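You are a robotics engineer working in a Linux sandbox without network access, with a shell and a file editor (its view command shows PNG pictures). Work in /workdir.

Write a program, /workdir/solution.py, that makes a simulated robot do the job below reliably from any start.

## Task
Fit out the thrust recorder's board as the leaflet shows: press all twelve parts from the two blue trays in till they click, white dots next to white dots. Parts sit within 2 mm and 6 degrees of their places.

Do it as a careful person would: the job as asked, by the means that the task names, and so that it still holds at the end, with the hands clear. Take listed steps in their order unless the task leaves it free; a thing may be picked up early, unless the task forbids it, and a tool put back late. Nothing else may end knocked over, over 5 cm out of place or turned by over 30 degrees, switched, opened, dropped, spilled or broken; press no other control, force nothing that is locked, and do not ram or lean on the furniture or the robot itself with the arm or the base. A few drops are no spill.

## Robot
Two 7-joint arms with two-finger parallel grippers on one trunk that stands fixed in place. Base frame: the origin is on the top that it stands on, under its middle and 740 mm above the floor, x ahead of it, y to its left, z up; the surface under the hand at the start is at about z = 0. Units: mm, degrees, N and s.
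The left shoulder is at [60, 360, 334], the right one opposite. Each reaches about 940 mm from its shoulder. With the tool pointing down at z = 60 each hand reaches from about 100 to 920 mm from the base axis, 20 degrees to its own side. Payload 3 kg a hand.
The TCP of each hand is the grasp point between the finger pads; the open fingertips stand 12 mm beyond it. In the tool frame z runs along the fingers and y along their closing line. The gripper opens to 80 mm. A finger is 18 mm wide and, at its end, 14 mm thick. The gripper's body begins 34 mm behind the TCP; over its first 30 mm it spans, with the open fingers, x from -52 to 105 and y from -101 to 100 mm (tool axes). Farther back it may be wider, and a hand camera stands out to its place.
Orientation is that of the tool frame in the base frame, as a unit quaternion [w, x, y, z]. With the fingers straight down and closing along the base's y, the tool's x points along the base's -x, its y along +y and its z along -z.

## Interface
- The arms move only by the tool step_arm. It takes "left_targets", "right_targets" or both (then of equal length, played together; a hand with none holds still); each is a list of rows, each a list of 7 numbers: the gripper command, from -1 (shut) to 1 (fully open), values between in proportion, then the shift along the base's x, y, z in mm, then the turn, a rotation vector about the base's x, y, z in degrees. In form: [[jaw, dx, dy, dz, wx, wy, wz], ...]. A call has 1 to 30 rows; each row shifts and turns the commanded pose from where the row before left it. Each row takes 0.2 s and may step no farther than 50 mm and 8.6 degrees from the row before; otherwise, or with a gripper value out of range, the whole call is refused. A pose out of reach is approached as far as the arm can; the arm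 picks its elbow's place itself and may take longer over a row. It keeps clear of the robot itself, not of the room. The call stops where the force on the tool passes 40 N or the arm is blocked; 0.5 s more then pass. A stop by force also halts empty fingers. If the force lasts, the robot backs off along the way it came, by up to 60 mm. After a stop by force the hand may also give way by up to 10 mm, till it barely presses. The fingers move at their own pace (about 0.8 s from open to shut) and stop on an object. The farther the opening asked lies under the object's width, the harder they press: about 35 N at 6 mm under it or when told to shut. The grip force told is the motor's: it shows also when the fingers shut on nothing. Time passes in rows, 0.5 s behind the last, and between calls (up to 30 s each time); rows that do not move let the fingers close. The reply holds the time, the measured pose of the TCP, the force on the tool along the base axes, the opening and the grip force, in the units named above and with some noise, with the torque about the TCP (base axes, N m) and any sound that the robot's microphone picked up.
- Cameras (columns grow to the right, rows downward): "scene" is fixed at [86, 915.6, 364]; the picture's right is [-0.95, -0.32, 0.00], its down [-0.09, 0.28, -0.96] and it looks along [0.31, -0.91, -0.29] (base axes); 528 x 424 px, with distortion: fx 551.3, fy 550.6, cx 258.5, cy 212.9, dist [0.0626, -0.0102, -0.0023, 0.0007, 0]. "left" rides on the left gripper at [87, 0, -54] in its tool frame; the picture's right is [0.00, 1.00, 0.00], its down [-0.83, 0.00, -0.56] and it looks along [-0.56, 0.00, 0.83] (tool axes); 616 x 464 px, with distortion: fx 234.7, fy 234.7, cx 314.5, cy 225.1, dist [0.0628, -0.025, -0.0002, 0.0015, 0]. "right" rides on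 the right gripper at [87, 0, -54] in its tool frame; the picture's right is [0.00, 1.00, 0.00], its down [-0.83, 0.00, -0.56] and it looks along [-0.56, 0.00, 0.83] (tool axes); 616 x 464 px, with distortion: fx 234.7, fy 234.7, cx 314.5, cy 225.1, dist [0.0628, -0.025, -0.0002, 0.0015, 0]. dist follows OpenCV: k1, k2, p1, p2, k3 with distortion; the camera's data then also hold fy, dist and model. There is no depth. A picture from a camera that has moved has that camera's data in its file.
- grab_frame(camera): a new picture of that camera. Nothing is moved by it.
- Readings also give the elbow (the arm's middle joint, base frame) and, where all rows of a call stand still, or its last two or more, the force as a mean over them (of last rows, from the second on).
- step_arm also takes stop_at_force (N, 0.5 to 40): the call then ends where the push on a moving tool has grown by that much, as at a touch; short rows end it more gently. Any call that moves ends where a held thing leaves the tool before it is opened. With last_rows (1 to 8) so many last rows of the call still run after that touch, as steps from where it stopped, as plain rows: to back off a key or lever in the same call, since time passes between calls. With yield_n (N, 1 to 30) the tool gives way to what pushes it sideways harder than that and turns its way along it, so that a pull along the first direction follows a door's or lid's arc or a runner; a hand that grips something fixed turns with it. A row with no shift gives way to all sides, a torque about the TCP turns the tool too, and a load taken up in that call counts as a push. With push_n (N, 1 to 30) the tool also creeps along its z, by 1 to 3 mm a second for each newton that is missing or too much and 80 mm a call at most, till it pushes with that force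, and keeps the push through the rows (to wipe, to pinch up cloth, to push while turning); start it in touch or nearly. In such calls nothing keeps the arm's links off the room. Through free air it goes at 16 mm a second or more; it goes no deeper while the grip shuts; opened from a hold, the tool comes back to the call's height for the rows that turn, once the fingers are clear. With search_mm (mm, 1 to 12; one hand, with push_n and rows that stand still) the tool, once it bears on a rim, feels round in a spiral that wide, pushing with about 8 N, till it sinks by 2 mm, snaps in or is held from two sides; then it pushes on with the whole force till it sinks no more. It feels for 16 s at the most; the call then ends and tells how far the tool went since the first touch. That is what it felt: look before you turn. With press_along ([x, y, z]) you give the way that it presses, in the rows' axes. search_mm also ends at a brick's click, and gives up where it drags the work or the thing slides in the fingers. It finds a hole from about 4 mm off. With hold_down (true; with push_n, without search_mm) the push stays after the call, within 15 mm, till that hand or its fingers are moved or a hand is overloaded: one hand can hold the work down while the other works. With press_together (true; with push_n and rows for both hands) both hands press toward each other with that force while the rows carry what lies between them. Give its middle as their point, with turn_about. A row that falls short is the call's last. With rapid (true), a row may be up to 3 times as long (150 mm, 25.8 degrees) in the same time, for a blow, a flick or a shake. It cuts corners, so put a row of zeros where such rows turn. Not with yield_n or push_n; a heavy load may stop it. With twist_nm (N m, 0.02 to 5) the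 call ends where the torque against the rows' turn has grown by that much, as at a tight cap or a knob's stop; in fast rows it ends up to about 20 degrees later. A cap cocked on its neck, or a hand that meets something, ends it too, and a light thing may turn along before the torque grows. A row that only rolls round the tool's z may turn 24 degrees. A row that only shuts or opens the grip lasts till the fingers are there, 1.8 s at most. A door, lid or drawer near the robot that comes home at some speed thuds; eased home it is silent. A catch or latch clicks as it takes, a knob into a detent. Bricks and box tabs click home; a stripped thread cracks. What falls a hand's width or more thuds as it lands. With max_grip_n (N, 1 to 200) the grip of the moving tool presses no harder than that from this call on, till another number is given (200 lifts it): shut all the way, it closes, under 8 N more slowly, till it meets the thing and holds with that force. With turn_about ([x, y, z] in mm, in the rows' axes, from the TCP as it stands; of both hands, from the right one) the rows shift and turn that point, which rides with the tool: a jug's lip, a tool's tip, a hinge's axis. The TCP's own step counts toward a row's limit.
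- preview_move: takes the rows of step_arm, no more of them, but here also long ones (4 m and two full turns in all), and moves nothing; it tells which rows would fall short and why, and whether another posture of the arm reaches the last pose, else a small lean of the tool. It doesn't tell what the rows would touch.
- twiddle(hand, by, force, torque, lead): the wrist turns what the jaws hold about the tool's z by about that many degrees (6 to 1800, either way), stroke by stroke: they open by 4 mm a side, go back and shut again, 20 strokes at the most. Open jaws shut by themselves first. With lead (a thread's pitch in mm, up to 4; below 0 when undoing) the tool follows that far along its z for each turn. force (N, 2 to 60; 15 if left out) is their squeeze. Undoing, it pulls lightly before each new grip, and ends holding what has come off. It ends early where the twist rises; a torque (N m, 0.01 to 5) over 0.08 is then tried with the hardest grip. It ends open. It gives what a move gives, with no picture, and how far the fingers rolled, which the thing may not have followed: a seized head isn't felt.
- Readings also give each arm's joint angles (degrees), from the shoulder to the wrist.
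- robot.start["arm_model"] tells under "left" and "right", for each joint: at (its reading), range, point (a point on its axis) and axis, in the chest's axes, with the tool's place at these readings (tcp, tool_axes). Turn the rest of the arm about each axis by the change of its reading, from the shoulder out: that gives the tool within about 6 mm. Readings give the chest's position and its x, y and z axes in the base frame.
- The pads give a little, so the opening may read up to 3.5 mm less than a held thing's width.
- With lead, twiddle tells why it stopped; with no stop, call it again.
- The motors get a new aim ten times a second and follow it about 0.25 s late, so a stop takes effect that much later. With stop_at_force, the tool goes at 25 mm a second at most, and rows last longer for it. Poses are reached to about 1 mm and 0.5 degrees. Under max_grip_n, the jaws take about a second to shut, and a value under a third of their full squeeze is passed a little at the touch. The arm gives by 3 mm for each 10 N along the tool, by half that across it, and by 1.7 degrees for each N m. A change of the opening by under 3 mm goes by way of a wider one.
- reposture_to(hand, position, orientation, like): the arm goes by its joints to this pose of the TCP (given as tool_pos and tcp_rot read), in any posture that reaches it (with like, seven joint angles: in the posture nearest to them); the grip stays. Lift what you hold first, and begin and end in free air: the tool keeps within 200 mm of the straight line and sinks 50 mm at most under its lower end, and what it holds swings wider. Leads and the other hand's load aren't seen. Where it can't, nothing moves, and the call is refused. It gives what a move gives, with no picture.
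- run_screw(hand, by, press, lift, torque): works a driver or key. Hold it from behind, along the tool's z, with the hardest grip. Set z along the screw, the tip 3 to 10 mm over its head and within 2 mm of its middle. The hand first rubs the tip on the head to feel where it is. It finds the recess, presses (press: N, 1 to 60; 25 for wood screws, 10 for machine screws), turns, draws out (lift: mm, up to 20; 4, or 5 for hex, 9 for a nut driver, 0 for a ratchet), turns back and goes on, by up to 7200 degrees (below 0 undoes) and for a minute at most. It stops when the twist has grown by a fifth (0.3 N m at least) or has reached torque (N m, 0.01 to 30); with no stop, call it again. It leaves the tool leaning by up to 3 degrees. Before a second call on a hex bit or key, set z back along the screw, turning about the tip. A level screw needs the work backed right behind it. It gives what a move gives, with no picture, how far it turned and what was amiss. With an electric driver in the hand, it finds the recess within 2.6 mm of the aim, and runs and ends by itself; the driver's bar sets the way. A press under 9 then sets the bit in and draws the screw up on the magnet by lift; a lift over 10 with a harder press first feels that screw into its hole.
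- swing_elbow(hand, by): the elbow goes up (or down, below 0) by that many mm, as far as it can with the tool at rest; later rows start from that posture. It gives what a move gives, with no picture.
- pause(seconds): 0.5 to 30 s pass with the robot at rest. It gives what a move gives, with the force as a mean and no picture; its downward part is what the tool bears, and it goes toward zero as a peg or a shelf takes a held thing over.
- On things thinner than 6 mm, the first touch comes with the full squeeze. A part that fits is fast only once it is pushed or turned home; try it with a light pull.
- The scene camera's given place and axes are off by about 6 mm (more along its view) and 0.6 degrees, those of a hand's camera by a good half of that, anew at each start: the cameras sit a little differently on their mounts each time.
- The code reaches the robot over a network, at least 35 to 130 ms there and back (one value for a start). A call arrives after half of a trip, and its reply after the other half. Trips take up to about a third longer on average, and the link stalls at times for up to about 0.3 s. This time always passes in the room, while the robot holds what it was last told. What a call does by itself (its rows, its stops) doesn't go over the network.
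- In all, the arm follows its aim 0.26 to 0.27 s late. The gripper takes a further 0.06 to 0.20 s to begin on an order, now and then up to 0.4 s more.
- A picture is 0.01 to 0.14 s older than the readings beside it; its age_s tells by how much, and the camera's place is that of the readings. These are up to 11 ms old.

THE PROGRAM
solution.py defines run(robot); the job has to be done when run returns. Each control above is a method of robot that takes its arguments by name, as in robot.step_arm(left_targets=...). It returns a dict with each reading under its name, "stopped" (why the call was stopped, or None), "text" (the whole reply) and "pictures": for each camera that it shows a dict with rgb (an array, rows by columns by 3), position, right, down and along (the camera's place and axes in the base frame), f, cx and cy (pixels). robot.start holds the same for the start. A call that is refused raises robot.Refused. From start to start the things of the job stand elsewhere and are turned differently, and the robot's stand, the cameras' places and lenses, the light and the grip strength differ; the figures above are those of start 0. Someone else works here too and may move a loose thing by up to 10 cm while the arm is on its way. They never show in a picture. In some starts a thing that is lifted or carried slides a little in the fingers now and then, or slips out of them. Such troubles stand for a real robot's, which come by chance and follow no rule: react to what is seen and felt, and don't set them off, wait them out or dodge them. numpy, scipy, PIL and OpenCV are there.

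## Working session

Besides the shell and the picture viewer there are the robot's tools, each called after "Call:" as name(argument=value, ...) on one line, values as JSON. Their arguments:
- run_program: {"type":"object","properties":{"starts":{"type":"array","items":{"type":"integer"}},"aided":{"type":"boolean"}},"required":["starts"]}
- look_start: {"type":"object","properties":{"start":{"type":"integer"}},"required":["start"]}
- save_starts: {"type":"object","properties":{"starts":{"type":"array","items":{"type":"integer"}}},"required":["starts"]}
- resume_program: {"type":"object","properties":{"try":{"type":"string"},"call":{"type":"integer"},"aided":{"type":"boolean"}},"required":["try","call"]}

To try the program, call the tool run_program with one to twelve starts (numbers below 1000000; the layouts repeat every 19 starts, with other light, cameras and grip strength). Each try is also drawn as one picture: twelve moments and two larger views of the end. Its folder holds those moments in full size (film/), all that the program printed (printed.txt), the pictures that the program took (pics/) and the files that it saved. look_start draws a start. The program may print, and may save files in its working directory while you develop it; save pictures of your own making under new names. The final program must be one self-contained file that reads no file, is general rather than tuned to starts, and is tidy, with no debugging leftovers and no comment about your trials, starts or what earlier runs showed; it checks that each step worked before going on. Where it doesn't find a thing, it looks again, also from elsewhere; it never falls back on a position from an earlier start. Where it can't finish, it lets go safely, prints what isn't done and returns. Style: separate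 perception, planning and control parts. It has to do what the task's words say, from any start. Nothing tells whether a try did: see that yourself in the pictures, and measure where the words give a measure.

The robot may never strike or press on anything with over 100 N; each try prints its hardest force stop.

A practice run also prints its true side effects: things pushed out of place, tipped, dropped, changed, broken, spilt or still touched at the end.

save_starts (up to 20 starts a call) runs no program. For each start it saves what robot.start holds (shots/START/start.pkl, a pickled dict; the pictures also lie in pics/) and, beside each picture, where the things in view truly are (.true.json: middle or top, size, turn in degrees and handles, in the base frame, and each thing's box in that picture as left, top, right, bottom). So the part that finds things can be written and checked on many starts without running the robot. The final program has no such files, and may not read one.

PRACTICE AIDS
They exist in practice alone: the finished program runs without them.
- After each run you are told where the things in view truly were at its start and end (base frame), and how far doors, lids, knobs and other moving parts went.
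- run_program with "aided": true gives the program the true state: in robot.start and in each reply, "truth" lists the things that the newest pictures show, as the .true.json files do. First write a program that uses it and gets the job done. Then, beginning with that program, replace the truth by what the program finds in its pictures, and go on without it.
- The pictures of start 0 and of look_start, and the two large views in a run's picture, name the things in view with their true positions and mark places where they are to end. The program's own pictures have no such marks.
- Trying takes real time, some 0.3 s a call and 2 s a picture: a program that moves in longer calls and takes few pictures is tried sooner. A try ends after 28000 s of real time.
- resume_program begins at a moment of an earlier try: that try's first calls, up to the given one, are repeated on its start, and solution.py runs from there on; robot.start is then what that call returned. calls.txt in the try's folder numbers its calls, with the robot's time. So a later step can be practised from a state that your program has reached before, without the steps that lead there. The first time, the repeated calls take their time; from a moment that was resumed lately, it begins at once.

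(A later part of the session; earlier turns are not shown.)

```bash
cd /workdir/src; cat n_sight.py o_holds.py p_plans.py
```

```text
# ======================================================================================================================
# Planning: where to look from
# ======================================================================================================================

EYE_PLACE, EYE_SLANT = np.array([87., 0, -54]), 34.

# Between the hands, in their own axes: where the taker starts, the two poses that it looks from, and the giver's retreat.
STAND_OFF, LOOK_ASKANCE, LOOK_CLOSE, BACK_OFF = (Pose([x, 0, -z]) for x, z in ((0, 110), (-45, 70), (0, 22), (0, 70)))


def vantage(target, yaw, tilt, slant, distance, aside=0.):
    """The tool's pose from which its camera sees a target from that distance, and that far from straight above."""
    turn = hand_turn(yaw, tilt)
    return Pose(target - distance * hand_turn(yaw, slant) @ rot(X * aside)[:, 2] - turn @ EYE_PLACE, turn)


def overhead_poses(y, x=390.):
    """Poses for a look straight down from high above, the best first."""
    return [vantage(np.array([x - back, y, 0]), 0, -EYE_SLANT, 0, 340) for back in (0, 40, 80)]


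def survey_places(middle, count):
    """The places (y, x) to survey the table from: a row across it and two near the robot; not the same each time."""
    shift = (0, 35, -35)[count % 3]
    row = [(middle + offset + shift, 390 - abs(shift)) for offset in (-410, -240, -70, 70, 240, 410)]
    return row + [(y + shift / 2, 240.) for y in (-150, 150)]


def parking_poses(hand):
    """Where a hand waits, high up at its own side; the best first."""
    return [Pose([x, 350 * side_of(hand), z], DOWN) for x, z in ((350, 660), (400, 570), (430, 470))]


def calibration_poses(hand, board):
    """For each of several quite different views of the board, the poses that would do, the best first."""
    ahead = bearing(hand, board.p) / 3
    wishes = ((0, -32, 0, 50), (0, 8, 0, -50), (-75, -15, 0, 0), (-35, -30, -40, -40), (35, 0, -20, 40), (75, -15, 0, 0))
    return [[vantage(board.p + [x, y, DECK_Z], ahead + yaw * share, tilt, tilt + EYE_SLANT - 4, distance)
             for distance, share in ((155, 1), (185, 1), (185, .6), (230, .6))] for yaw, tilt, x, y in wishes]


def new_angle_on(place, finding, views):
    """A measure of misfit for the direction of a look: first from above, then unlike the others and at the part's top."""
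    top = finding.pose.R[:, 2] if finding else Z

    def misfit(direction):
        if not views:
            return angle_between(direction, Z)
        nearest = min(angle_between(direction, view.camera.p - place) for view in views)
        return 1.5 * max(0, 38 - nearest) + (abs(top[2]) < .7) * max(0, angle_between(direction, top) - 55)

    return misfit


def close_poses(scene, tools, target, misfit, liked):
    """Hands and poses for a close look at a place, the best first.

    `tools` has each hand's present pose, `misfit` tells by how many degrees a direction to look from is off the wish.
    """
    choices = []
    for yaw, tilt, dip, aside, distance in itertools.product(range(-180, 180, 30), (12, 0, -20, -35, -50), (4, -12, -30),
                                                             (0, 25, -25), (130, 170, 220)):
        pose = vantage(target, yaw, tilt, tilt + EYE_SLANT + dip, distance, aside)
        direction = pose(EYE_PLACE) - target
        if angle_between(direction, Z) < 52:
            cost = misfit(direction) / 7 + (distance - 130) / 25 + (abs(dip) + abs(aside)) / 30 + abs(tilt + 10) / 40
            for hand, tool in tools.items():
                swing = abs(wrist_turn(hand, pose) - wrist_turn(hand, tool))
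                choices.append((cost + strain(hand, pose) + swing / 120 + 3 * (hand != liked), hand, pose))
    obstacles, seen = scene.obstacles(), collections.Counter()
    for cost, hand, pose in sorted(choices, key=first):
        body, eye, turn = hand_boxes(FULL_OPENING).at(pose), pose(EYE_PLACE), (hand, *pose.R.round(2).flat)
        if (np.isfinite(cost) and seen[turn] < 2 and body.bottom() > 30 and body.gap(obstacles) > 6
                and Boxes.rod(eye, target + 20 * unit(eye - target)).gap(scene.bulky) > 0):
            seen[turn] += 1
            yield hand, pose


# ======================================================================================================================
# Planning: how to hold a part
# ======================================================================================================================

PLAYS = (4., 3., 2.)  # how much room each finger may be given as it comes down beside a part


class Hold:
    """A way to hold a part from one side: the tool's pose in its frame, the width held, the openings before and after."""

    def __init__(self, side, tool, least_width, width, play, cost):
        self.side, self.tool, self.cost = side, tool, cost
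        self.least_width, self.width = least_width, width  # these differ where pins may or may not meet a finger
        self.opening, self.letting_go = int(round(width + 2 * play)), int(round(width + 4))


def extent(kind, direction):
    """Half the size of a part's body along a direction of its own frame."""
    half = np.ptp(kind.body, axis=0) / 2
    if kind.is_round:
        return half[0] * norm(direction[:2]) + half[2] * abs(direction[2])
    return half @ abs(direction)


def upper_side(kind, pose):
    """The side of a part that faces up, as a direction in its own frame."""
    up = pose.R[2]
    if kind.is_round and abs(up[2]) < .7:
        return unit(up * [1, 1, 0])
    axis = abs(up * [1, 1, 1 + .6 * kind.is_flat]).argmax()
    return np.eye(3)[axis] * np.sign(up[axis])


def closing_lines(kind, side):
    """The directions in which the fingers can close when they come from that side."""
    if abs(side[2]) > .7:
        return [rot(Z * turn)[:, 1] for turn in range(0, 360, 15 if kind.is_round else 90)]
    return [np.cross(side, Z), np.cross(Z, side), Z, -Z]


def hold_at(kind, side, line, bite, slide=0., tilt=0., play=4., cost=0.):
    """Fingers that come from a side, close along a line and reach `bite` past the body's near face."""
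    across = np.cross(side, line)
    turn = np.array([across, line, -side]).T @ rot(-Y * tilt)
    lowest_corner = FINGER_REACH * abs(turn[:, 2] @ side) + FINGER_WIDTH / 2 * abs(turn[:, 0] @ side)
    place = (kind.body.mean(0) + side * (extent(kind, side) - bite + lowest_corner)
             + across * (slide - 9 * turn[:, 2] @ across))
    width = 2 * extent(kind, line)
    if abs(line[2]) > .7:
        place, width = place - Z * (kind.body[:, 2].mean() - kind.height / 2), kind.height
    return Hold(side, Pose(place, turn), 2 * extent(kind, line), width, play, cost)


def bites(kind, side):
    """How far the fingers may reach down a part, the firmest first."""
    if kind.is_flat and abs(side[2]) > .7:
        return [3.4] if side[2] > 0 else [4.3, 2.6]
    full = 2 * extent(kind, side) - (1.5 if abs(side[2]) > .7 else .9)
    shallow = (9.5,) if kind.is_round and abs(side[2]) < .7 else (6.5, 3.8)
    return [min(full, 12.)] + [bite for bite in shallow if bite < full - 1]


def dot_cost(kind, side, line):
    """The buzzer can spin in the fingers, so it is best held with its dot toward the hand's camera."""
    return max(0, angle_between(BUZZER_DOT, np.cross(side, line)) - 25) / 35 if kind is BUZZER and side[2] > .7 else 0.


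def holds(kind, side, tilts, farthest):
    """The holds on a part from one side with these tilts, off its middle by so much at most; the best first."""
    found = []
    for line in closing_lines(kind, side):
        room = extent(kind, np.cross(side, line))
        steps = [step for step in (3, 6, 9, 13) if step <= min(farthest, room + 2 * (not kind.is_round))]
        slides = [0] + steps + [-step for step in steps]
        for (rank, bite), slide, tilt, play in itertools.product(enumerate(bites(kind, side)), slides, tilts, PLAYS):
            cost = (rank + abs(slide) / 4 + abs(tilt) / 12 + (4 - play) / 1.5 + 4 * (abs(line[2]) > .7)
                    + (extent(kind, line) > room + 1) * (2 if room < 4 else .5) + dot_cost(kind, side, line))
            deeper = kind.is_flat * (side[2] > .7) * min(abs(tilt) / 12, 3)
            found.append(hold_at(kind, side, line, bite + deeper, slide, tilt, play, cost))
    return sorted(found, key=lambda hold: hold.cost)


def handover_holds(kind, side):
    """Pairs of holds for turning a part pins-down: one hand has it from the given side, the other takes it from above."""
    pairs, half = [], extent(kind, Z)
    for line, flip, play in itertools.product(closing_lines(kind, side), (1, -1), PLAYS):
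        if abs(line[2]) > .7:
            continue
        cost = (4 - play) / 1.5 + dot_cost(kind, Z, flip * line) / 2
        if kind.is_flat:
            givers = [hold_at(kind, side, line, bite, play=play) for bite in bites(kind, side)] * int(side[2] < -.7)
            taker = hold_at(kind, Z, flip * np.cross(Z, line), bites(kind, Z)[0])
        else:
            taker = hold_at(kind, Z, flip * line, half - .5)
            if side[2] < -.7:
                givers = [hold_at(kind, side, line, half - 1, play=play)]
            else:
                camera_up = np.cross(side, line)[2]
                givers = [hold_at(kind, side, line, bites(kind, side)[0], -camera_up * (FINGER_WIDTH / 2 + 1), play=play)]
                cost += 2 * (camera_up > 0) + (taker.tool.R[:, 0] @ side > 0)
        for rank, giver in enumerate(givers):
            if HAND_BOXES.at(giver.tool).gap(HAND_BOXES.at(taker.tool)) > 2:
                giver.cost = cost + rank
                pairs.append((giver, taker))
    return sorted(pairs, key=lambda pair: pair[0].cost)


def meeting_poses(giver_hand, giver, taker):
    """Poses of a part in mid-air at which the two hands, leaning toward each other, could both hold it."""
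    one, two = -giver.tool.R[:, 2], -taker.tool.R[:, 2]
    toward = unit(one - two)
    if norm(one + two) > .5:
        ups, heights = [unit(one + two)], (140, 220)
    else:
        cameras = giver.tool.R[:, 0] + taker.tool.R[:, 0]
        ups, heights = [unit(cameras if norm(cameras) > .5 else giver.tool.R[:, 0]) * sign for sign in (1, -1)], (200, 300)
    for spin, z, x, up in itertools.product((0, 25, -25, 50, -50), heights, (400, 350, 300), ups):
        outward = rot(Z * spin) @ Y * side_of(giver_hand)
        turn = np.array([outward, Z, np.cross(outward, Z)]).T @ np.array([toward, up, np.cross(toward, up)])
        yield Pose([x, 0, z], turn)


# ======================================================================================================================
# Planning: what to do with a part. Each function gives its choices, the best first; the arm's reach is asked later.
# ======================================================================================================================

def approach(tool):
    """The poses by which a hand leaves a part that it has gripped: straight up, then back along its fingers."""
    lifted = tool.shifted(16 * Z)
    return [lifted, lifted.shifted(26 * unit(Z - tool.R[:, 2]))]


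def way_down(tool):
    """The poses by which a hand comes down to a part: from where it may come to any way, to where it grips."""
    return approach(tool)[::-1] + [tool]


def room_for(tool, opening, obstacles, floor=0.):
    """How much room the open hand has at a pose and on its way there; below zero if it would touch something."""
    body = hand_boxes(opening)
    if body.at(tool).bottom() < floor + .3:
        return -1.
    room = body.at(tool).gap(obstacles)
    return room if room < 0 else min([room] + [body.at(pose).gap(obstacles) for pose in approach(tool)])


def tightness(room):
    return np.inf if room < .4 else max(0., 3 - room) * .7


def pick_choices(scene, part, options):
    """Those of the holds that a hand can take on a part where it lies: (cost, hand, hold)."""
    obstacles, floor = scene.obstacles(part), lowest(part.kind, part.pose)
    choices, counts = [], collections.Counter()
    for hold in options:
        tool, turn = part.pose @ hold.tool, tuple(hold.tool.R.round(2).flat)
        strains = {hand: strain(hand, tool) for hand in SHOULDERS}
        if counts[turn] < 6 and min(strains.values()) < np.inf and tool.R[2, 2] < -.5:
            cost = hold.cost + tightness(room_for(tool, hold.opening, obstacles, floor))
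            counts[turn] += cost < np.inf
            choices += [(cost + strains[hand], hand, hold) for hand in SHOULDERS if cost + strains[hand] < np.inf]
    return sorted(choices, key=first)


def one_of_each_turn(choices):
    """The best choice for each hand and each way of turning it."""
    best = {}
    for choice in sorted(choices, key=first):
        best.setdefault((choice[1], *choice[2].tool.R.round(2).flat), choice)
    return [choice[1:] for choice in best.values()]


def seat_choices(scene, socket, hand, grip, opening, coming_from=None):
    """The poses of the part, in the board's frame, at which a hand with that grip can seat it: (cost, pose)."""
    obstacles = scene.obstacles(socket)
    choices = []
    for spin in socket.kind.spins():
        seat = socket.seat @ Pose(R=spin)
        tool = scene.board @ seat @ grip.inv()
        cost = strain(hand, tool)
        if cost < np.inf:
            swing = abs(wrist_turn(hand, tool) - wrist_turn(hand, coming_from or tool))
            choices.append((cost + swing / 150 + tightness(room_for(tool, opening, obstacles) + .5), seat))
    return sorted((choice for choice in choices if choice[0] < np.inf), key=first)


def direct_plans(scene, part, socket, liked):
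    """Ways for one hand to take an upright part and seat it: (hand, hold, the tool's pose at the socket)."""
    plans = []
    for cost, hand, hold in pick_choices(scene, part, holds(part.kind, Z, (0, 12, -12), 3))[:60]:
        for more, seat in seat_choices(scene, socket, hand, hold.tool.inv(), hold.letting_go)[:1]:
            plans.append((cost + more + .7 * (hand != liked), hand, hold, scene.board @ seat @ hold.tool))
    return one_of_each_turn(plans)[:12]


def handover_plans(scene, part, socket):
    """Ways to turn a part pins-down between the hands: (first hand, its hold, the other's hold, where they meet, seats)."""
    pairs = dict(handover_holds(part.kind, upper_side(part.kind, part.pose)))
    obstacles, plans = scene.obstacles(part), []
    for cost, hand, giver in pick_choices(scene, part, list(pairs)):
        taker, other = pairs[giver], other_hand(hand)
        seats = seat_choices(scene, socket, other, taker.tool.inv(), taker.letting_go)[:1]
        if not seats and not (part.kind.is_flat or part.kind.is_round or part.kind is RELAY):
            continue
        meetings = (meeting for meeting in meeting_poses(hand, giver, taker) if all(
            abs(wrist_turn(name, meeting @ hold.tool)) < WRIST_RANGE
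            and (hand_boxes(hold.opening) + HAND_BOXES.at(Pose([-20, 0, -80]))).at(meeting @ hold.tool).gap(obstacles) > 8
            for name, hold in ((hand, giver), (other, taker))))
        ends = [scene.board @ seat @ taker.tool for _, seat in seats]
        for rank, meeting in enumerate(itertools.islice(meetings, 0, 24, 3)):
            plans.append((cost + (seats[0][0] if seats else 4) + rank, hand, giver, taker, meeting, ends))
    return [plan[1:] for plan in sorted(plans, key=first)[:40]]


def move_plans(scene, part):
    """Any way at all to take a part, so as to put it down where there is more room: (hand, hold)."""
    options = holds(part.kind, upper_side(part.kind, part.pose), (0, 12, -12, 22, -22, 33, -33, 45, -45, 56, -56), 13)
    return one_of_each_turn(pick_choices(scene, part, options))[:30]


def resting_tools(scene, hand, tool, kind, grip, hold):
    """Poses of the tool at which a held part lies level at a roomy place, with the side up that the hand came from."""
    rest = least_turn(hold.side, Z) if hold.side[2] > -.7 else rot(X * 180)
    obstacles, spots = scene.obstacles(), []
    for x, y in itertools.product(range(190, 470, 20), range(-330, 340, 20)):
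        spot = np.array([x, y + scene.board.p[1] / 2, 0.])
        if (Boxes.column(spot, kind.radius + 24, 0, 50) + Boxes.column(spot, 115, 55, 130)).gap(obstacles, 1.) > 0:
            spots.append((sum(easiest_strain(name, spot) for name in SHOULDERS) + norm((spot - tool.p)[:2]) / 300, spot))
    for _, spot in sorted(spots, key=first)[:40:4]:
        choices = []
        for turn in range(0, 360, 45):
            lying = Pose(R=rot(Z * (heading(scene.board.R[:, 0]) + turn)) @ rest)
            lying = lying.shifted(spot - lying(kind.shape.middle) * FLAT[:3] + Z * (scene.floor_at(spot) - lowest(kind, lying)))
            goal = lying @ grip.inv()
            if room_for(goal, hold.letting_go + 6, obstacles, -5) > 3:
                choices.append((strain(hand, goal) + abs(wrist_turn(hand, goal)) / 100 + abs(wrap(turn)) / 200, goal))
        yield from (goal for cost, goal in sorted(choices, key=first)[:2] if cost < np.inf)


def drag_shifts(part, obstacles):
    """Short shifts that would bring a part to more room and away from the robot's shoulders; the best first."""
    away = min(((part.place - shoulder) * FLAT[:3] for shoulder in SHOULDERS.values()), key=norm)
    shifts = []
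    for turn in range(0, 360, 15):
        shift = rot(Z * turn) @ X * 28
        rooms = [part.boxes().at(Pose(share * shift)).gap(obstacles, 20.) for share in (0, .3, .6, 1)]
        if min(rooms[1:]) > min(rooms[0], 1.) - .5:
            shifts.append((rooms[-1] + unit(away) @ shift * (norm(away) < 270), shift))
    return [shift for _, shift in sorted(shifts, key=first, reverse=True)]


def drag_plans(scene, part):
    """Ways to draw a part out of a corner under the shut fingertips: (hand, the tool's pose on the part, the shift)."""
    obstacles = scene.obstacles(part)
    with_floors = obstacles + Boxes.between(TRAY.low[0], TRAY.high[0]).at(*scene.trays)
    middle = np.r_[part.pose(part.kind.body.mean(0))[:2], part.pose(part.kind.shape.corners)[:, 2].max()]
    plans, shifts = [], drag_shifts(part, obstacles)[:3]
    for yaw, tilt, roll in itertools.product(range(0, 360, 15), (0, 25, -25, -45, -54, -57), (0, 12, -12, 25, -25)):
        turn = hand_turn(yaw, tilt, roll)
        tips = rectangle(FINGER_REACH * Z, FINGER_WIDTH / 2 * X, FINGER_THICKNESS * Y) @ turn.T
        touch = tips[tips[:, 2] < tips[:, 2].min() + 1].mean(0)
        for (rank, shift), ahead in itertools.product(enumerate(shifts), (0, 4, 8)):
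            tool = Pose(middle + ahead * unit(shift) - touch, turn)
            cost = rank / 2 + abs(tilt) / 15 + abs(roll) / 8 + ahead / 4
            plans += [(cost + strain(hand, tool), hand, tool, shift) for hand in SHOULDERS]
    open_plans = ((hand, tool, shift) for cost, hand, tool, shift in sorted(plans, key=first) if cost < np.inf
                  and all(room_for(pose, 0, with_floors) > .2 for pose in (tool, tool.shifted(shift))))
    return itertools.islice(open_plans, 120)


def pushing_tools(scene, socket, hand, top):
    """Poses at which the shut fingertips rest on the middle of a socket's place, at that height above the table."""
    obstacles, choices = scene.obstacles(socket), []
    for turn in range(0, 360, 90):
        tool = scene.board @ Pose([*socket.seat.p[:2], top + FINGER_REACH], hand_turn(turn))
        choices.append((strain(hand, tool) + tightness(room_for(tool, 0, obstacles)) + turn % 180 / 30, tool))
    return [tool for cost, tool in sorted(choices, key=first) if cost < np.inf]
```

```bash
cd /workdir/src; cat r_arm.py s_scout.py
```

```text
# ======================================================================================================================
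# Control: one arm
# ======================================================================================================================

class Setback(Exception):
    """A step did not work out; the message tells how."""


class Load:
    """A part in a hand: the hold that was taken, the part's pose in the tool's frame and the width that the jaws read."""

    def __init__(self, kind, hold, grip, width):
        self.kind, self.hold, self.grip, self.width = kind, hold, grip, width
        self.origins = []  # the tool's pose where the part lay, if this hand has picked it up
        self.has_clicked = False


def rows_along(start, way, jaw, pace=45., turn=8.):
    """Rows of step_arm that lead through the poses."""
    rows = []
    for pose in way:
        twist = start.twist_to(pose)
        count = int(np.ceil(max(norm(twist[:3]) / pace, norm(twist[3:]) / turn, 1)))
        rows += [[jaw, *map(float, twist / count)]] * count
        start = pose
    return rows


class Arm:
    """One arm with its hand and its camera. Every move is laid out from where the hand is measured to be."""

    EMPTY_WIDTH = 1.5

    def __init__(self, robot, name, readings, sounds):
        self.robot, self.name, self.readings, self.sounds = robot, name, readings, sounds
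        self.opening, self.load, self.table_z, self.casts = FULL_OPENING, None, 0., []
        self.eye = self.pose.inv() @ camera_of(robot.start['pictures'][name])
        chest = Pose(readings['chest position'], np.transpose(readings['chest axes']))
        self.linkage = Linkage(robot.start['arm_model'][name], chest)

    def reading(self, what):
        return self.readings[f'{self.name}_{what}']

    @property
    def pose(self):
        return Pose(self.reading('tool_pos'), Rotation.from_quat(np.roll(self.reading('tcp_rot'), -1)).as_matrix())

    @property
    def posture(self):
        return np.array(self.reading('joint angles'), float)

    @property
    def width(self):
        return float(self.reading('gripper_width'))

    @property
    def force(self):
        return np.array(self.reading('ft_force'), float)

    @property
    def jaw(self):
        return float(np.clip(2 * self.opening / FULL_OPENING - 1, -1, 1))

    @property
    def body(self):
        """The boxes of the hand and of what it holds, in the tool's frame."""
        boxes = hand_boxes(round(self.width))
        return boxes + Boxes.between(*self.load.kind.shape.bounds).at(self.load.grip) if self.load else boxes

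    @property
    def boxes(self):
        """The boxes of the whole arm where it is."""
        points = self.linkage.frames(self.posture)[0][0]
        return self.body.at(self.pose) + Boxes.rod(*points[1:3], 70) + Boxes.rod(*points[3:5], 70)

    def still(self, count):
        return [[self.jaw, 0, 0, 0, 0, 0, 0]] * count

    def play(self, rows, **options):
        """Runs the rows; gives the reason if they were stopped."""
        for begin in range(0, len(rows), 30):
            self.heed(self.robot.step_arm(**{f'{self.name}_targets': rows[begin:begin + 30]}, **options))
            if self.readings['stopped']:
                return self.readings['stopped']
        return None

    def heed(self, reply):
        """Takes in the reply to a move: listens for parts that snap in or pop out, and checks on what is held."""
        self.readings.update(reply)
        heard = ' '.join(line for line in reply['text'].splitlines() if line.startswith('heard'))
        self.sounds.update(sound for sound in ('snap', 'pop') if sound in heard)
        load = self.load
        if load and 'snap' in heard:
            load.has_clicked = True
        if load and not load.has_clicked:
            if self.width < self.EMPTY_WIDTH:
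                self.load = None
                raise Setback(f'the {load.kind.name} slipped out of the {self.name} hand')
            if abs(self.width - load.width) > 3:
                load.width = self.width
                raise Setback(f'the {load.kind.name} has turned in the {self.name} hand')

    def step(self, shift, rest=2):
        """Shifts the aim of the hand, whether or not the hand can follow it."""
        return self.play([[self.jaw, *map(float, shift), 0, 0, 0]] + self.still(rest))

    def follow(self, way, pace=45., rest=1):
        """Moves through free air. What the arm had given under a load is made up in a second move."""
        stopped = self.play(rows_along(self.pose, way, self.jaw, pace) + self.still(rest))
        if not stopped and 3 < norm(way[-1].p - self.pose.p) < 15:
            self.play(rows_along(self.pose, way[-1:], self.jaw, pace) + self.still(rest))
        self.check_arrival(way[-1])

    def swing(self, posture, may_split=True):
        """Goes by the joints to a posture, in two halves if the robot won't at once; tells whether it got there."""
        pose = self.linkage.tools(posture)[0]
        turn = np.roll(Rotation.from_matrix(pose.R).as_quat(), 1)
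        try:
            self.heed(self.robot.reposture_to(hand=self.name, position=pose.p.tolist(), orientation=turn.tolist(),
                                              like=posture.tolist()))
        except self.robot.Refused:
            halves = (self.posture + posture) / 2, posture
            return may_split and abs(posture - self.posture).max() > 60 and all(self.swing(half, False) for half in halves)
        self.check_arrival(pose)
        return True

    def check_arrival(self, pose):
        stopped, miss = self.readings['stopped'], self.pose.twist_to(pose)
        if stopped or norm(miss[:3]) > 5 or norm(miss[3:]) > 4:
            raise Setback(f'the {self.name} hand did not get where it was sent ({stopped or "out of reach"})')

    def try_gliding(self, ways, onward=()):
        """Follows the first of the ways that the robot finds open, and open on from there; tells whether one was."""
        for way in ways:
            rows = rows_along(self.pose, [*way, *onward], self.jaw, 1e4, 1e4)
            if 'every row' in self.robot.preview_move(**{f'{self.name}_targets': rows})['text']:
                self.follow(way, 30. if self.load else 45., 2)
                return True
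        return False

    def settle(self, pose, back, within=.5):
        """Comes exactly to a pose. The joints stick a little, so each correction comes in anew from `back`."""
        self.follow([pose.shifted(back), pose], 15.)
        for _ in range(4):
            miss = self.pose.twist_to(pose)
            if norm(np.cross(miss[:3], unit(back))) < within and norm(miss[:3]) < 1.2 and norm(miss[3:]) < .6:
                break
            self.follow([pose.shifted(back), pose.shifted(back), pose.shifted(back / 2), pose])

    def feel(self, shift, force):
        """Moves slowly by the shift, or till it meets that force; tells whether it met it."""
        return bool(self.play(rows_along(self.pose, [self.pose.shifted(shift)], self.jaw, 3.), stop_at_force=force))

    def ease_in(self, pose, direction, distance, force):
        """Lines up short of a pose and feels its way there along a direction. Gives how far short it was stopped."""
        self.settle(pose.shifted(-distance * direction), -5 * direction)
        for _ in range(2):
            left = (pose.p - self.pose.p) @ direction
            if left > .5 and self.feel(left * direction, force):
                self.step(-.4 * direction)
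                break
        return (pose.p - self.pose.p) @ direction

    def set_opening(self, opening):
        if opening != self.opening:
            self.opening = opening
            self.play(self.still(2))

    def grip(self, kind, pose, hold):
        """Shuts the fingers on a part. They centre it and square it up, but leave it where it is along their pads."""
        self.set_opening(0)
        self.play(self.still(2))
        if not max(hold.least_width - 3.5, self.EMPTY_WIDTH) < self.width < hold.width + 1.5:
            self.set_opening(max(hold.opening, self.width + 4))
            raise Setback(f'the {self.name} hand did not get a proper hold of the {kind.name}')
        grip = hold.tool.inv()
        off = (self.pose.inv() @ pose).p - grip.p
        self.load = Load(kind, hold, grip.shifted(off * [1, 0, 1]), self.width)

    def release(self, wider=0):
        hold, self.load = self.load.hold, None
        self.set_opening(max(hold.letting_go, self.width + 4) + wider)

    def leave(self):
        """Rises from a part, as far as the arm can follow."""
        stopped = self.play(rows_along(self.pose, approach(self.pose), self.jaw, 14.) + self.still(2))
        if stopped:
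            raise Setback(f'the {self.name} hand is caught ({stopped})')

    def press(self, goal, entry, step, limit):
        """Pushes down in small steps till something clicks or resists, and eases off.

        `goal` is the tool's pose with the part home, `entry` how far above that the part meets its socket. Tells
        whether it clicked and how far above the goal the tool ended.
        """
        self.settle(goal.shifted((entry + 3) * Z), 4 * Z, .35)
        aim, clicks = self.pose.p[2], self.sounds['snap']
        while self.sounds['snap'] == clicks and aim > goal.p[2] - 14 and self.pose.p[2] > goal.p[2] - 3.5:
            stopped, aim = self.step(-step * Z), aim - step
            if stopped or self.force[2] > (min(limit, 11) if self.pose.p[2] > goal.p[2] + entry else limit):
                break
        has_clicked = self.sounds['snap'] > clicks
        if has_clicked and limit > 10 and self.force[2] < 8:
            self.step(-step * Z)
            aim -= step
        height = self.pose.p[2] - goal.p[2]
        self.step(.8 * max(self.pose.p[2] - aim, 0) * Z)
        return has_clicked, height

    def is_held_down(self):
        """Pulls up lightly, and tells whether the held part resists."""
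        self.step(3.5 * Z, 3)
        resists = self.force[2] < -4
        if resists:
            self.step(-3 * Z)
        return resists

    def look(self):
        """A new view from the hand's camera, placed by the tool's reading, in true colours and without the hand."""
        view = View(self.robot.grab_frame(camera=self.name)['pictures'][self.name], self.name, self.pose, self.eye)
        if view.camera.p[2] > 300 or not self.casts:
            self.casts.append(view.colour_cast())
        view.rgb /= np.median(self.casts, axis=0)
        return view.without(Shape(finger_solids(self.width) + HAND_SOLIDS[:1]), view.tool)


# ======================================================================================================================
# Control: two arms in one room
# ======================================================================================================================

class Hands:
    """Moves the hands about the scene. While one works, the other waits high up at its side."""

    def __init__(self, robot, scene):
        readings, self.sounds = dict(robot.start), collections.Counter()
        self.arms = {hand: Arm(robot, hand, readings, self.sounds) for hand in SHOULDERS}
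        self.scene, self.active = scene, 'left'

    def navigator(self, arm):
        other = self.arms[other_hand(arm.name)].boxes
        return Navigator(arm.name, arm.linkage, arm.body, self.scene.obstacles() + other, self.scene.bulky + other)

    def reaches(self, hand, goal, *onward):
        """Whether an arm has a posture for a pose and for gliding on from there, once the other arm is out of its way."""
        navigator = Navigator(hand, self.arms[hand].linkage, HAND_BOXES, self.scene.obstacles(), self.scene.bulky)
        return bool(navigator.entries(goal, onward, Navigator.HEIGHTS[0]))

    def try_hop(self, arm, goal, *onward, room=0.):
        """As try_travel, for a goal so near that the hand can glide there."""
        navigator = self.navigator(arm)
        return (arm.body.at(goal).gap(navigator.obstacles) > room
                and arm.try_gliding(navigator.short_ways(arm.posture, arm.pose, goal, onward), onward))

    def try_travel(self, arm, goal, *onward, room=0.):
        """Takes a hand to a pose that leaves it so much room and from which it can glide on; tells whether it did."""
        navigator = self.navigator(arm)
        if arm.body.at(goal).gap(navigator.obstacles) <= room:
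            return False
        if self.try_hop(arm, goal, *onward):
            return True
        for height in Navigator.HEIGHTS:
            for entry in navigator.entries(goal, onward, height):
                arm.try_gliding(navigator.exits(arm.posture, arm.pose, height))
                postures = navigator.swings(arm.posture, entry)
                if postures and all(arm.swing(posture) for posture in postures):
                    return arm.try_gliding([[goal]], onward)
        return False

    def park(self, arm):
        goals = parking_poses(arm.name)
        if min(norm(goal.p - arm.pose.p) for goal in goals) > 40 and not any(self.try_travel(arm, goal) for goal in goals):
            raise Setback(f'the {arm.name} hand finds no way aside')

    def park_both(self):
        for arm in sorted(self.arms.values(), key=lambda arm: side_of(arm.name) * arm.pose.p[1]):
            self.park(arm)

    def rise(self):
        """Takes both hands straight up from where they start, and aside."""
        for arm in self.arms.values():
            self.scene.note_room(arm.pose.p[1] - 135, arm.pose.p[1] + 135)
            arm.follow([arm.pose.at_height(max(arm.pose.p[2], 400))])
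        self.park_both()

    def engage(self, hand):
        """Makes room for a hand; gives its arm."""
        self.park(self.arms[other_hand(hand)])
        self.active = hand
        if self.scene.board:
            self.scene.board = self.scene.board.at_height(self.arms[hand].table_z)
        return self.arms[hand]


# ======================================================================================================================
# Control: looking about
# ======================================================================================================================

class Scout:
    """Takes the cameras to where they are needed and keeps the scene up to date."""

    SURE_LIKENESS, LEAST_LIKENESS = .32, .2

    def __init__(self, hands, scene):
        self.hands, self.scene = hands, scene
        self.has_bearings, self.surveys = False, 0

    def view_from(self, hand, poses):
        """A view from the first of the poses that the hand can get to, in a list; an empty one if it gets to none."""
        for pose in poses:
            if self.hands.reaches(hand, pose) and self.hands.try_travel(self.hands.engage(hand), pose, room=4.):
                return [self.hands.arms[hand].look()]
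        return []

    def views_from_above(self, places):
        """Views from above places (y, x): first by the hand that is at work, then by the other; each from the middle out."""
        side = side_of(self.hands.active)
        return [view for y, x in sorted(places, key=lambda place: (side * place[0] <= 0, abs(place[0])))
                for view in self.view_from('left' if y > 0 else 'right', overhead_poses(y, x))]

    def plain(self, view):
        return in_plain_light(view, view.outline(BOARD_BASE, self.scene.board))

    def look_at(self, place, misfit, hands):
        """A close view of a place, from the direction with the least misfit that one of the hands can manage; or None."""
        tools = {hand: self.hands.arms[hand].pose for hand in hands}
        liked = min(hands, key=lambda hand: easiest_strain(hand, place) + .5 * (hand != self.hands.active))
        for hand, pose in itertools.islice(close_poses(self.scene, tools, place, misfit, liked), 60):
            for view in self.view_from(hand, [pose]):
                return self.plain(view)
        return None

    def spot_board(self, views):
        """Searches views from above for the board; tells whether one shows it clearly."""
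        likeness, board = max((search_board(view, self.scene.seated) for view in views), key=first, default=(0, None))
        if likeness > (self.LEAST_LIKENESS + self.SURE_LIKENESS) / 2:
            self.scene.board = board
        return likeness > self.SURE_LIKENESS

    def get_bearings(self):
        """Finds the board and the leaflet, and by the board each camera's true place on its hand."""
        views = []
        for ys in ((80, -80), (-200, 200), (0, 320)):
            views += self.views_from_above([(y, 390) for y in ys])
            if self.spot_board(views):
                break
        if self.scene.board is None:
            raise Setback('the board is nowhere to be seen')
        self.scene.note_leaflet(Overview(views, self.scene.board), np.array([15, 28, 15]))
        self.scene.note_room(self.scene.board.p[1] - 600, self.scene.board.p[1] + 600)
        for hand in (self.hands.active, other_hand(self.hands.active)):
            self.calibrate(hand)
        self.has_bearings = True

    def calibrate(self, hand):
        arm = self.hands.arms[hand]
        for _ in range(3):
            views = [view for poses in calibration_poses(hand, self.scene.board) for view in self.view_from(hand, poses)]
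            table_z = self.feel_table_height(arm)
            if len(views) >= 3 and abs(table_z) < 3:
                eye, board, misfit = calibrate(views, arm.eye, self.scene.board.at_height(table_z))
                if misfit < 2:
                    arm.eye, arm.table_z, self.scene.board = eye, board.p[2], board
                    return
            self.spot_board(self.view_from(hand, overhead_poses(self.scene.board.p[1])))
        raise Setback(f'the views of the {hand} camera do not agree')

    def feel_table_height(self, arm):
        """The table's height as this arm has it, by a light touch on the empty socket in the middle of the board."""
        socket = min(SOCKETS, key=lambda socket: norm(socket.seat.p))
        arm.set_opening(0)
        for tool in pushing_tools(self.scene, socket, arm.name, SOCKET_Z):
            if self.hands.try_travel(arm, *way_down(tool)):
                arm.follow(approach(tool)[:1], 15.)
                arm.feel(-22 * Z, 3.)
                arm.play(arm.still(2))
                height = arm.pose.p[2] - FINGER_REACH - SOCKET_Z
                arm.leave()
                return height
        return 0.

    def survey(self):
        """Looks the whole table over."""
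        views = self.views_from_above(survey_places(self.scene.board.p[1], self.surveys))
        self.surveys += 1
        if len(views) < 3:
            raise Setback('the table cannot be surveyed')
        near = sorted(views, key=lambda view: norm(view.camera.p - self.scene.board.p))[:2]
        if not (self.follow_board(near[0]) or self.spot_board(near)):
            self.spot_board(views)
        self.scene.note_all(Overview(views, self.scene.board))

    def follow_board(self, view):
        """Refines the board's pose by a view; tells whether the view shows it about where it was."""
        likeness, board = track_board(view, self.scene.board, self.scene.seated)
        is_there = likeness > (self.LEAST_LIKENESS if norm(self.scene.board.twist_to(board)) < 3 else self.SURE_LIKENESS)
        if is_there:
            table_z = self.hands.arms[view.hand].table_z
            self.scene.board = fit_board(view, board.at_height(table_z), self.scene.seated)[0]
        return is_there

    def find(self, kind):
        """A loose part of a kind, looked at closely. If none is where the survey had one, the table is surveyed anew."""
        def rank(part):
            return not part.is_likely, self.scene.floor_at(part.place) < DECK_Z / 2, part.pose is None

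        for is_fresh in (False, True):
            if is_fresh:
                self.survey()
            for part in sorted(self.scene.parts, key=rank):
                if kind in part.kinds and part in self.scene.parts and not part.views:
                    self.examine(part)
                if part.views and part.kind is kind:
                    self.examine_round(part)
                    if part in self.scene.parts:
                        return part
        raise Setback(f'no {kind.name} is to be seen')

    def examine_round(self, part):
        """Looks closely at whatever lies so near a part that the fingers could meet it."""
        for other in list(self.scene.parts):
            if other in self.scene.parts and other.pose is None and other.is_likely and other.boxes().gap(part.boxes(), 30) < 25:
                self.examine(other)

    def examine(self, part):
        """Finds what a part is and how it lies, and the same for its neighbours. If nothing is there, it is struck off."""
        scene, hands, place = self.scene, list(SHOULDERS), part.place
        taken, views, finding = [], [], None
        while len(taken) < (4 if finding else 2) and len(views) < (2 if finding and finding.margin > .03 else 3):
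            view = self.look_at(place, new_angle_on(place, finding, taken), hands)
            if view is None:
                break
            taken, hands = taken + [view], [view.hand]
            better = recognise(part.kinds, views + [view], place, scene.floor_at(place), scene.known(part), 7 if finding else 10)
            if better:
                views, finding, place = views + [view], better, better.pose(better.kind.shape.middle)
        if len(views) < 2:
            scene.parts.remove(part)
            return
        scene.note_part(part, finding, views)
        for other in list(scene.parts):
            if other in scene.parts and other.pose is None and other.is_likely and norm(other.place - part.place) < 70:
                finding = recognise(other.kinds, views, other.place, scene.floor_at(other.place), scene.known())
                if finding:
                    scene.note_part(other, finding, [])

    def confirm(self, part, arm):
        """Makes sure, from just above a part, that it is still there; and finds its pose as this arm has it."""
        views = [view for view in part.views if view.hand == arm.name] + [self.plain(arm.look())]
        pose, strength = refit(part.kind, views, part.pose, self.scene.known(part), [2, 2, .3, .1, .1, 2])
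        if strength < .5 or norm(pose.p - part.pose.p) > 5:
            part.forget()
            raise Setback(f'the {part.kind.name} is no longer where it was')
        part.identify(part.kind, pose, views)

    def check_grip(self, arm, is_sideways=False):
        """Finds how the held part sits in the hand now. Gives the view, without the part."""
        view, load = arm.look(), arm.load
        load.grip = fit_grip(view.unmasked(), load.kind, load.grip, load.hold.side, is_sideways)
        return view.without(load.kind.shape, view.tool @ load.grip)

    def views_of_offered(self, arm, tool):
        """Takes a hand to just short of a pose at which it can take a part from the other. Gives two views on the way."""
        if self.hands.try_travel(arm, tool @ STAND_OFF, tool @ LOOK_CLOSE):
            self.hands.try_hop(arm, tool @ LOOK_ASKANCE, room=3.)
            view = arm.look()
            if self.hands.try_hop(arm, tool @ LOOK_CLOSE, room=3.):
                return [view.unmasked(), arm.look().unmasked()]
        raise Setback(f'the {arm.name} hand cannot get at what the other holds out')

    def shows_seated(self, view, socket):
        pose, known = self.scene.board @ socket.seat, self.scene.known(socket)
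        found, strength = refit(socket.kind, [view], pose, known, [2, 2, .3, .1, .1, 3])
        return strength > 0 and self.scene.is_at_seat(socket.kind, found, socket)

    def sees_seated(self, hand, socket, views):
        """Whether one of the views shows a part in its socket. In doubt the hand looks from further sides."""
        if any(self.shows_seated(view, socket) for view in views):
            return True
        place, taken = self.scene.board(socket.seat.p), views[-1:]
        while len(taken) < 3:
            view = self.look_at(place, new_angle_on(place, None, taken), [hand])
            if view is None:
                break
            self.follow_board(view)
            if self.shows_seated(view, socket):
                return True
            taken.append(view)
        return False

    def views_of_board(self, hand):
        """Finds the board anew, and gives close views of it from two sides."""
        self.spot_board(self.view_from(hand, overhead_poses(self.scene.board.p[1])))
        views = [view for poses in calibration_poses(hand, self.scene.board)[:2] for view in self.view_from(hand, poses)]
        return [self.plain(view) for view in views if self.follow_board(view)]
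```

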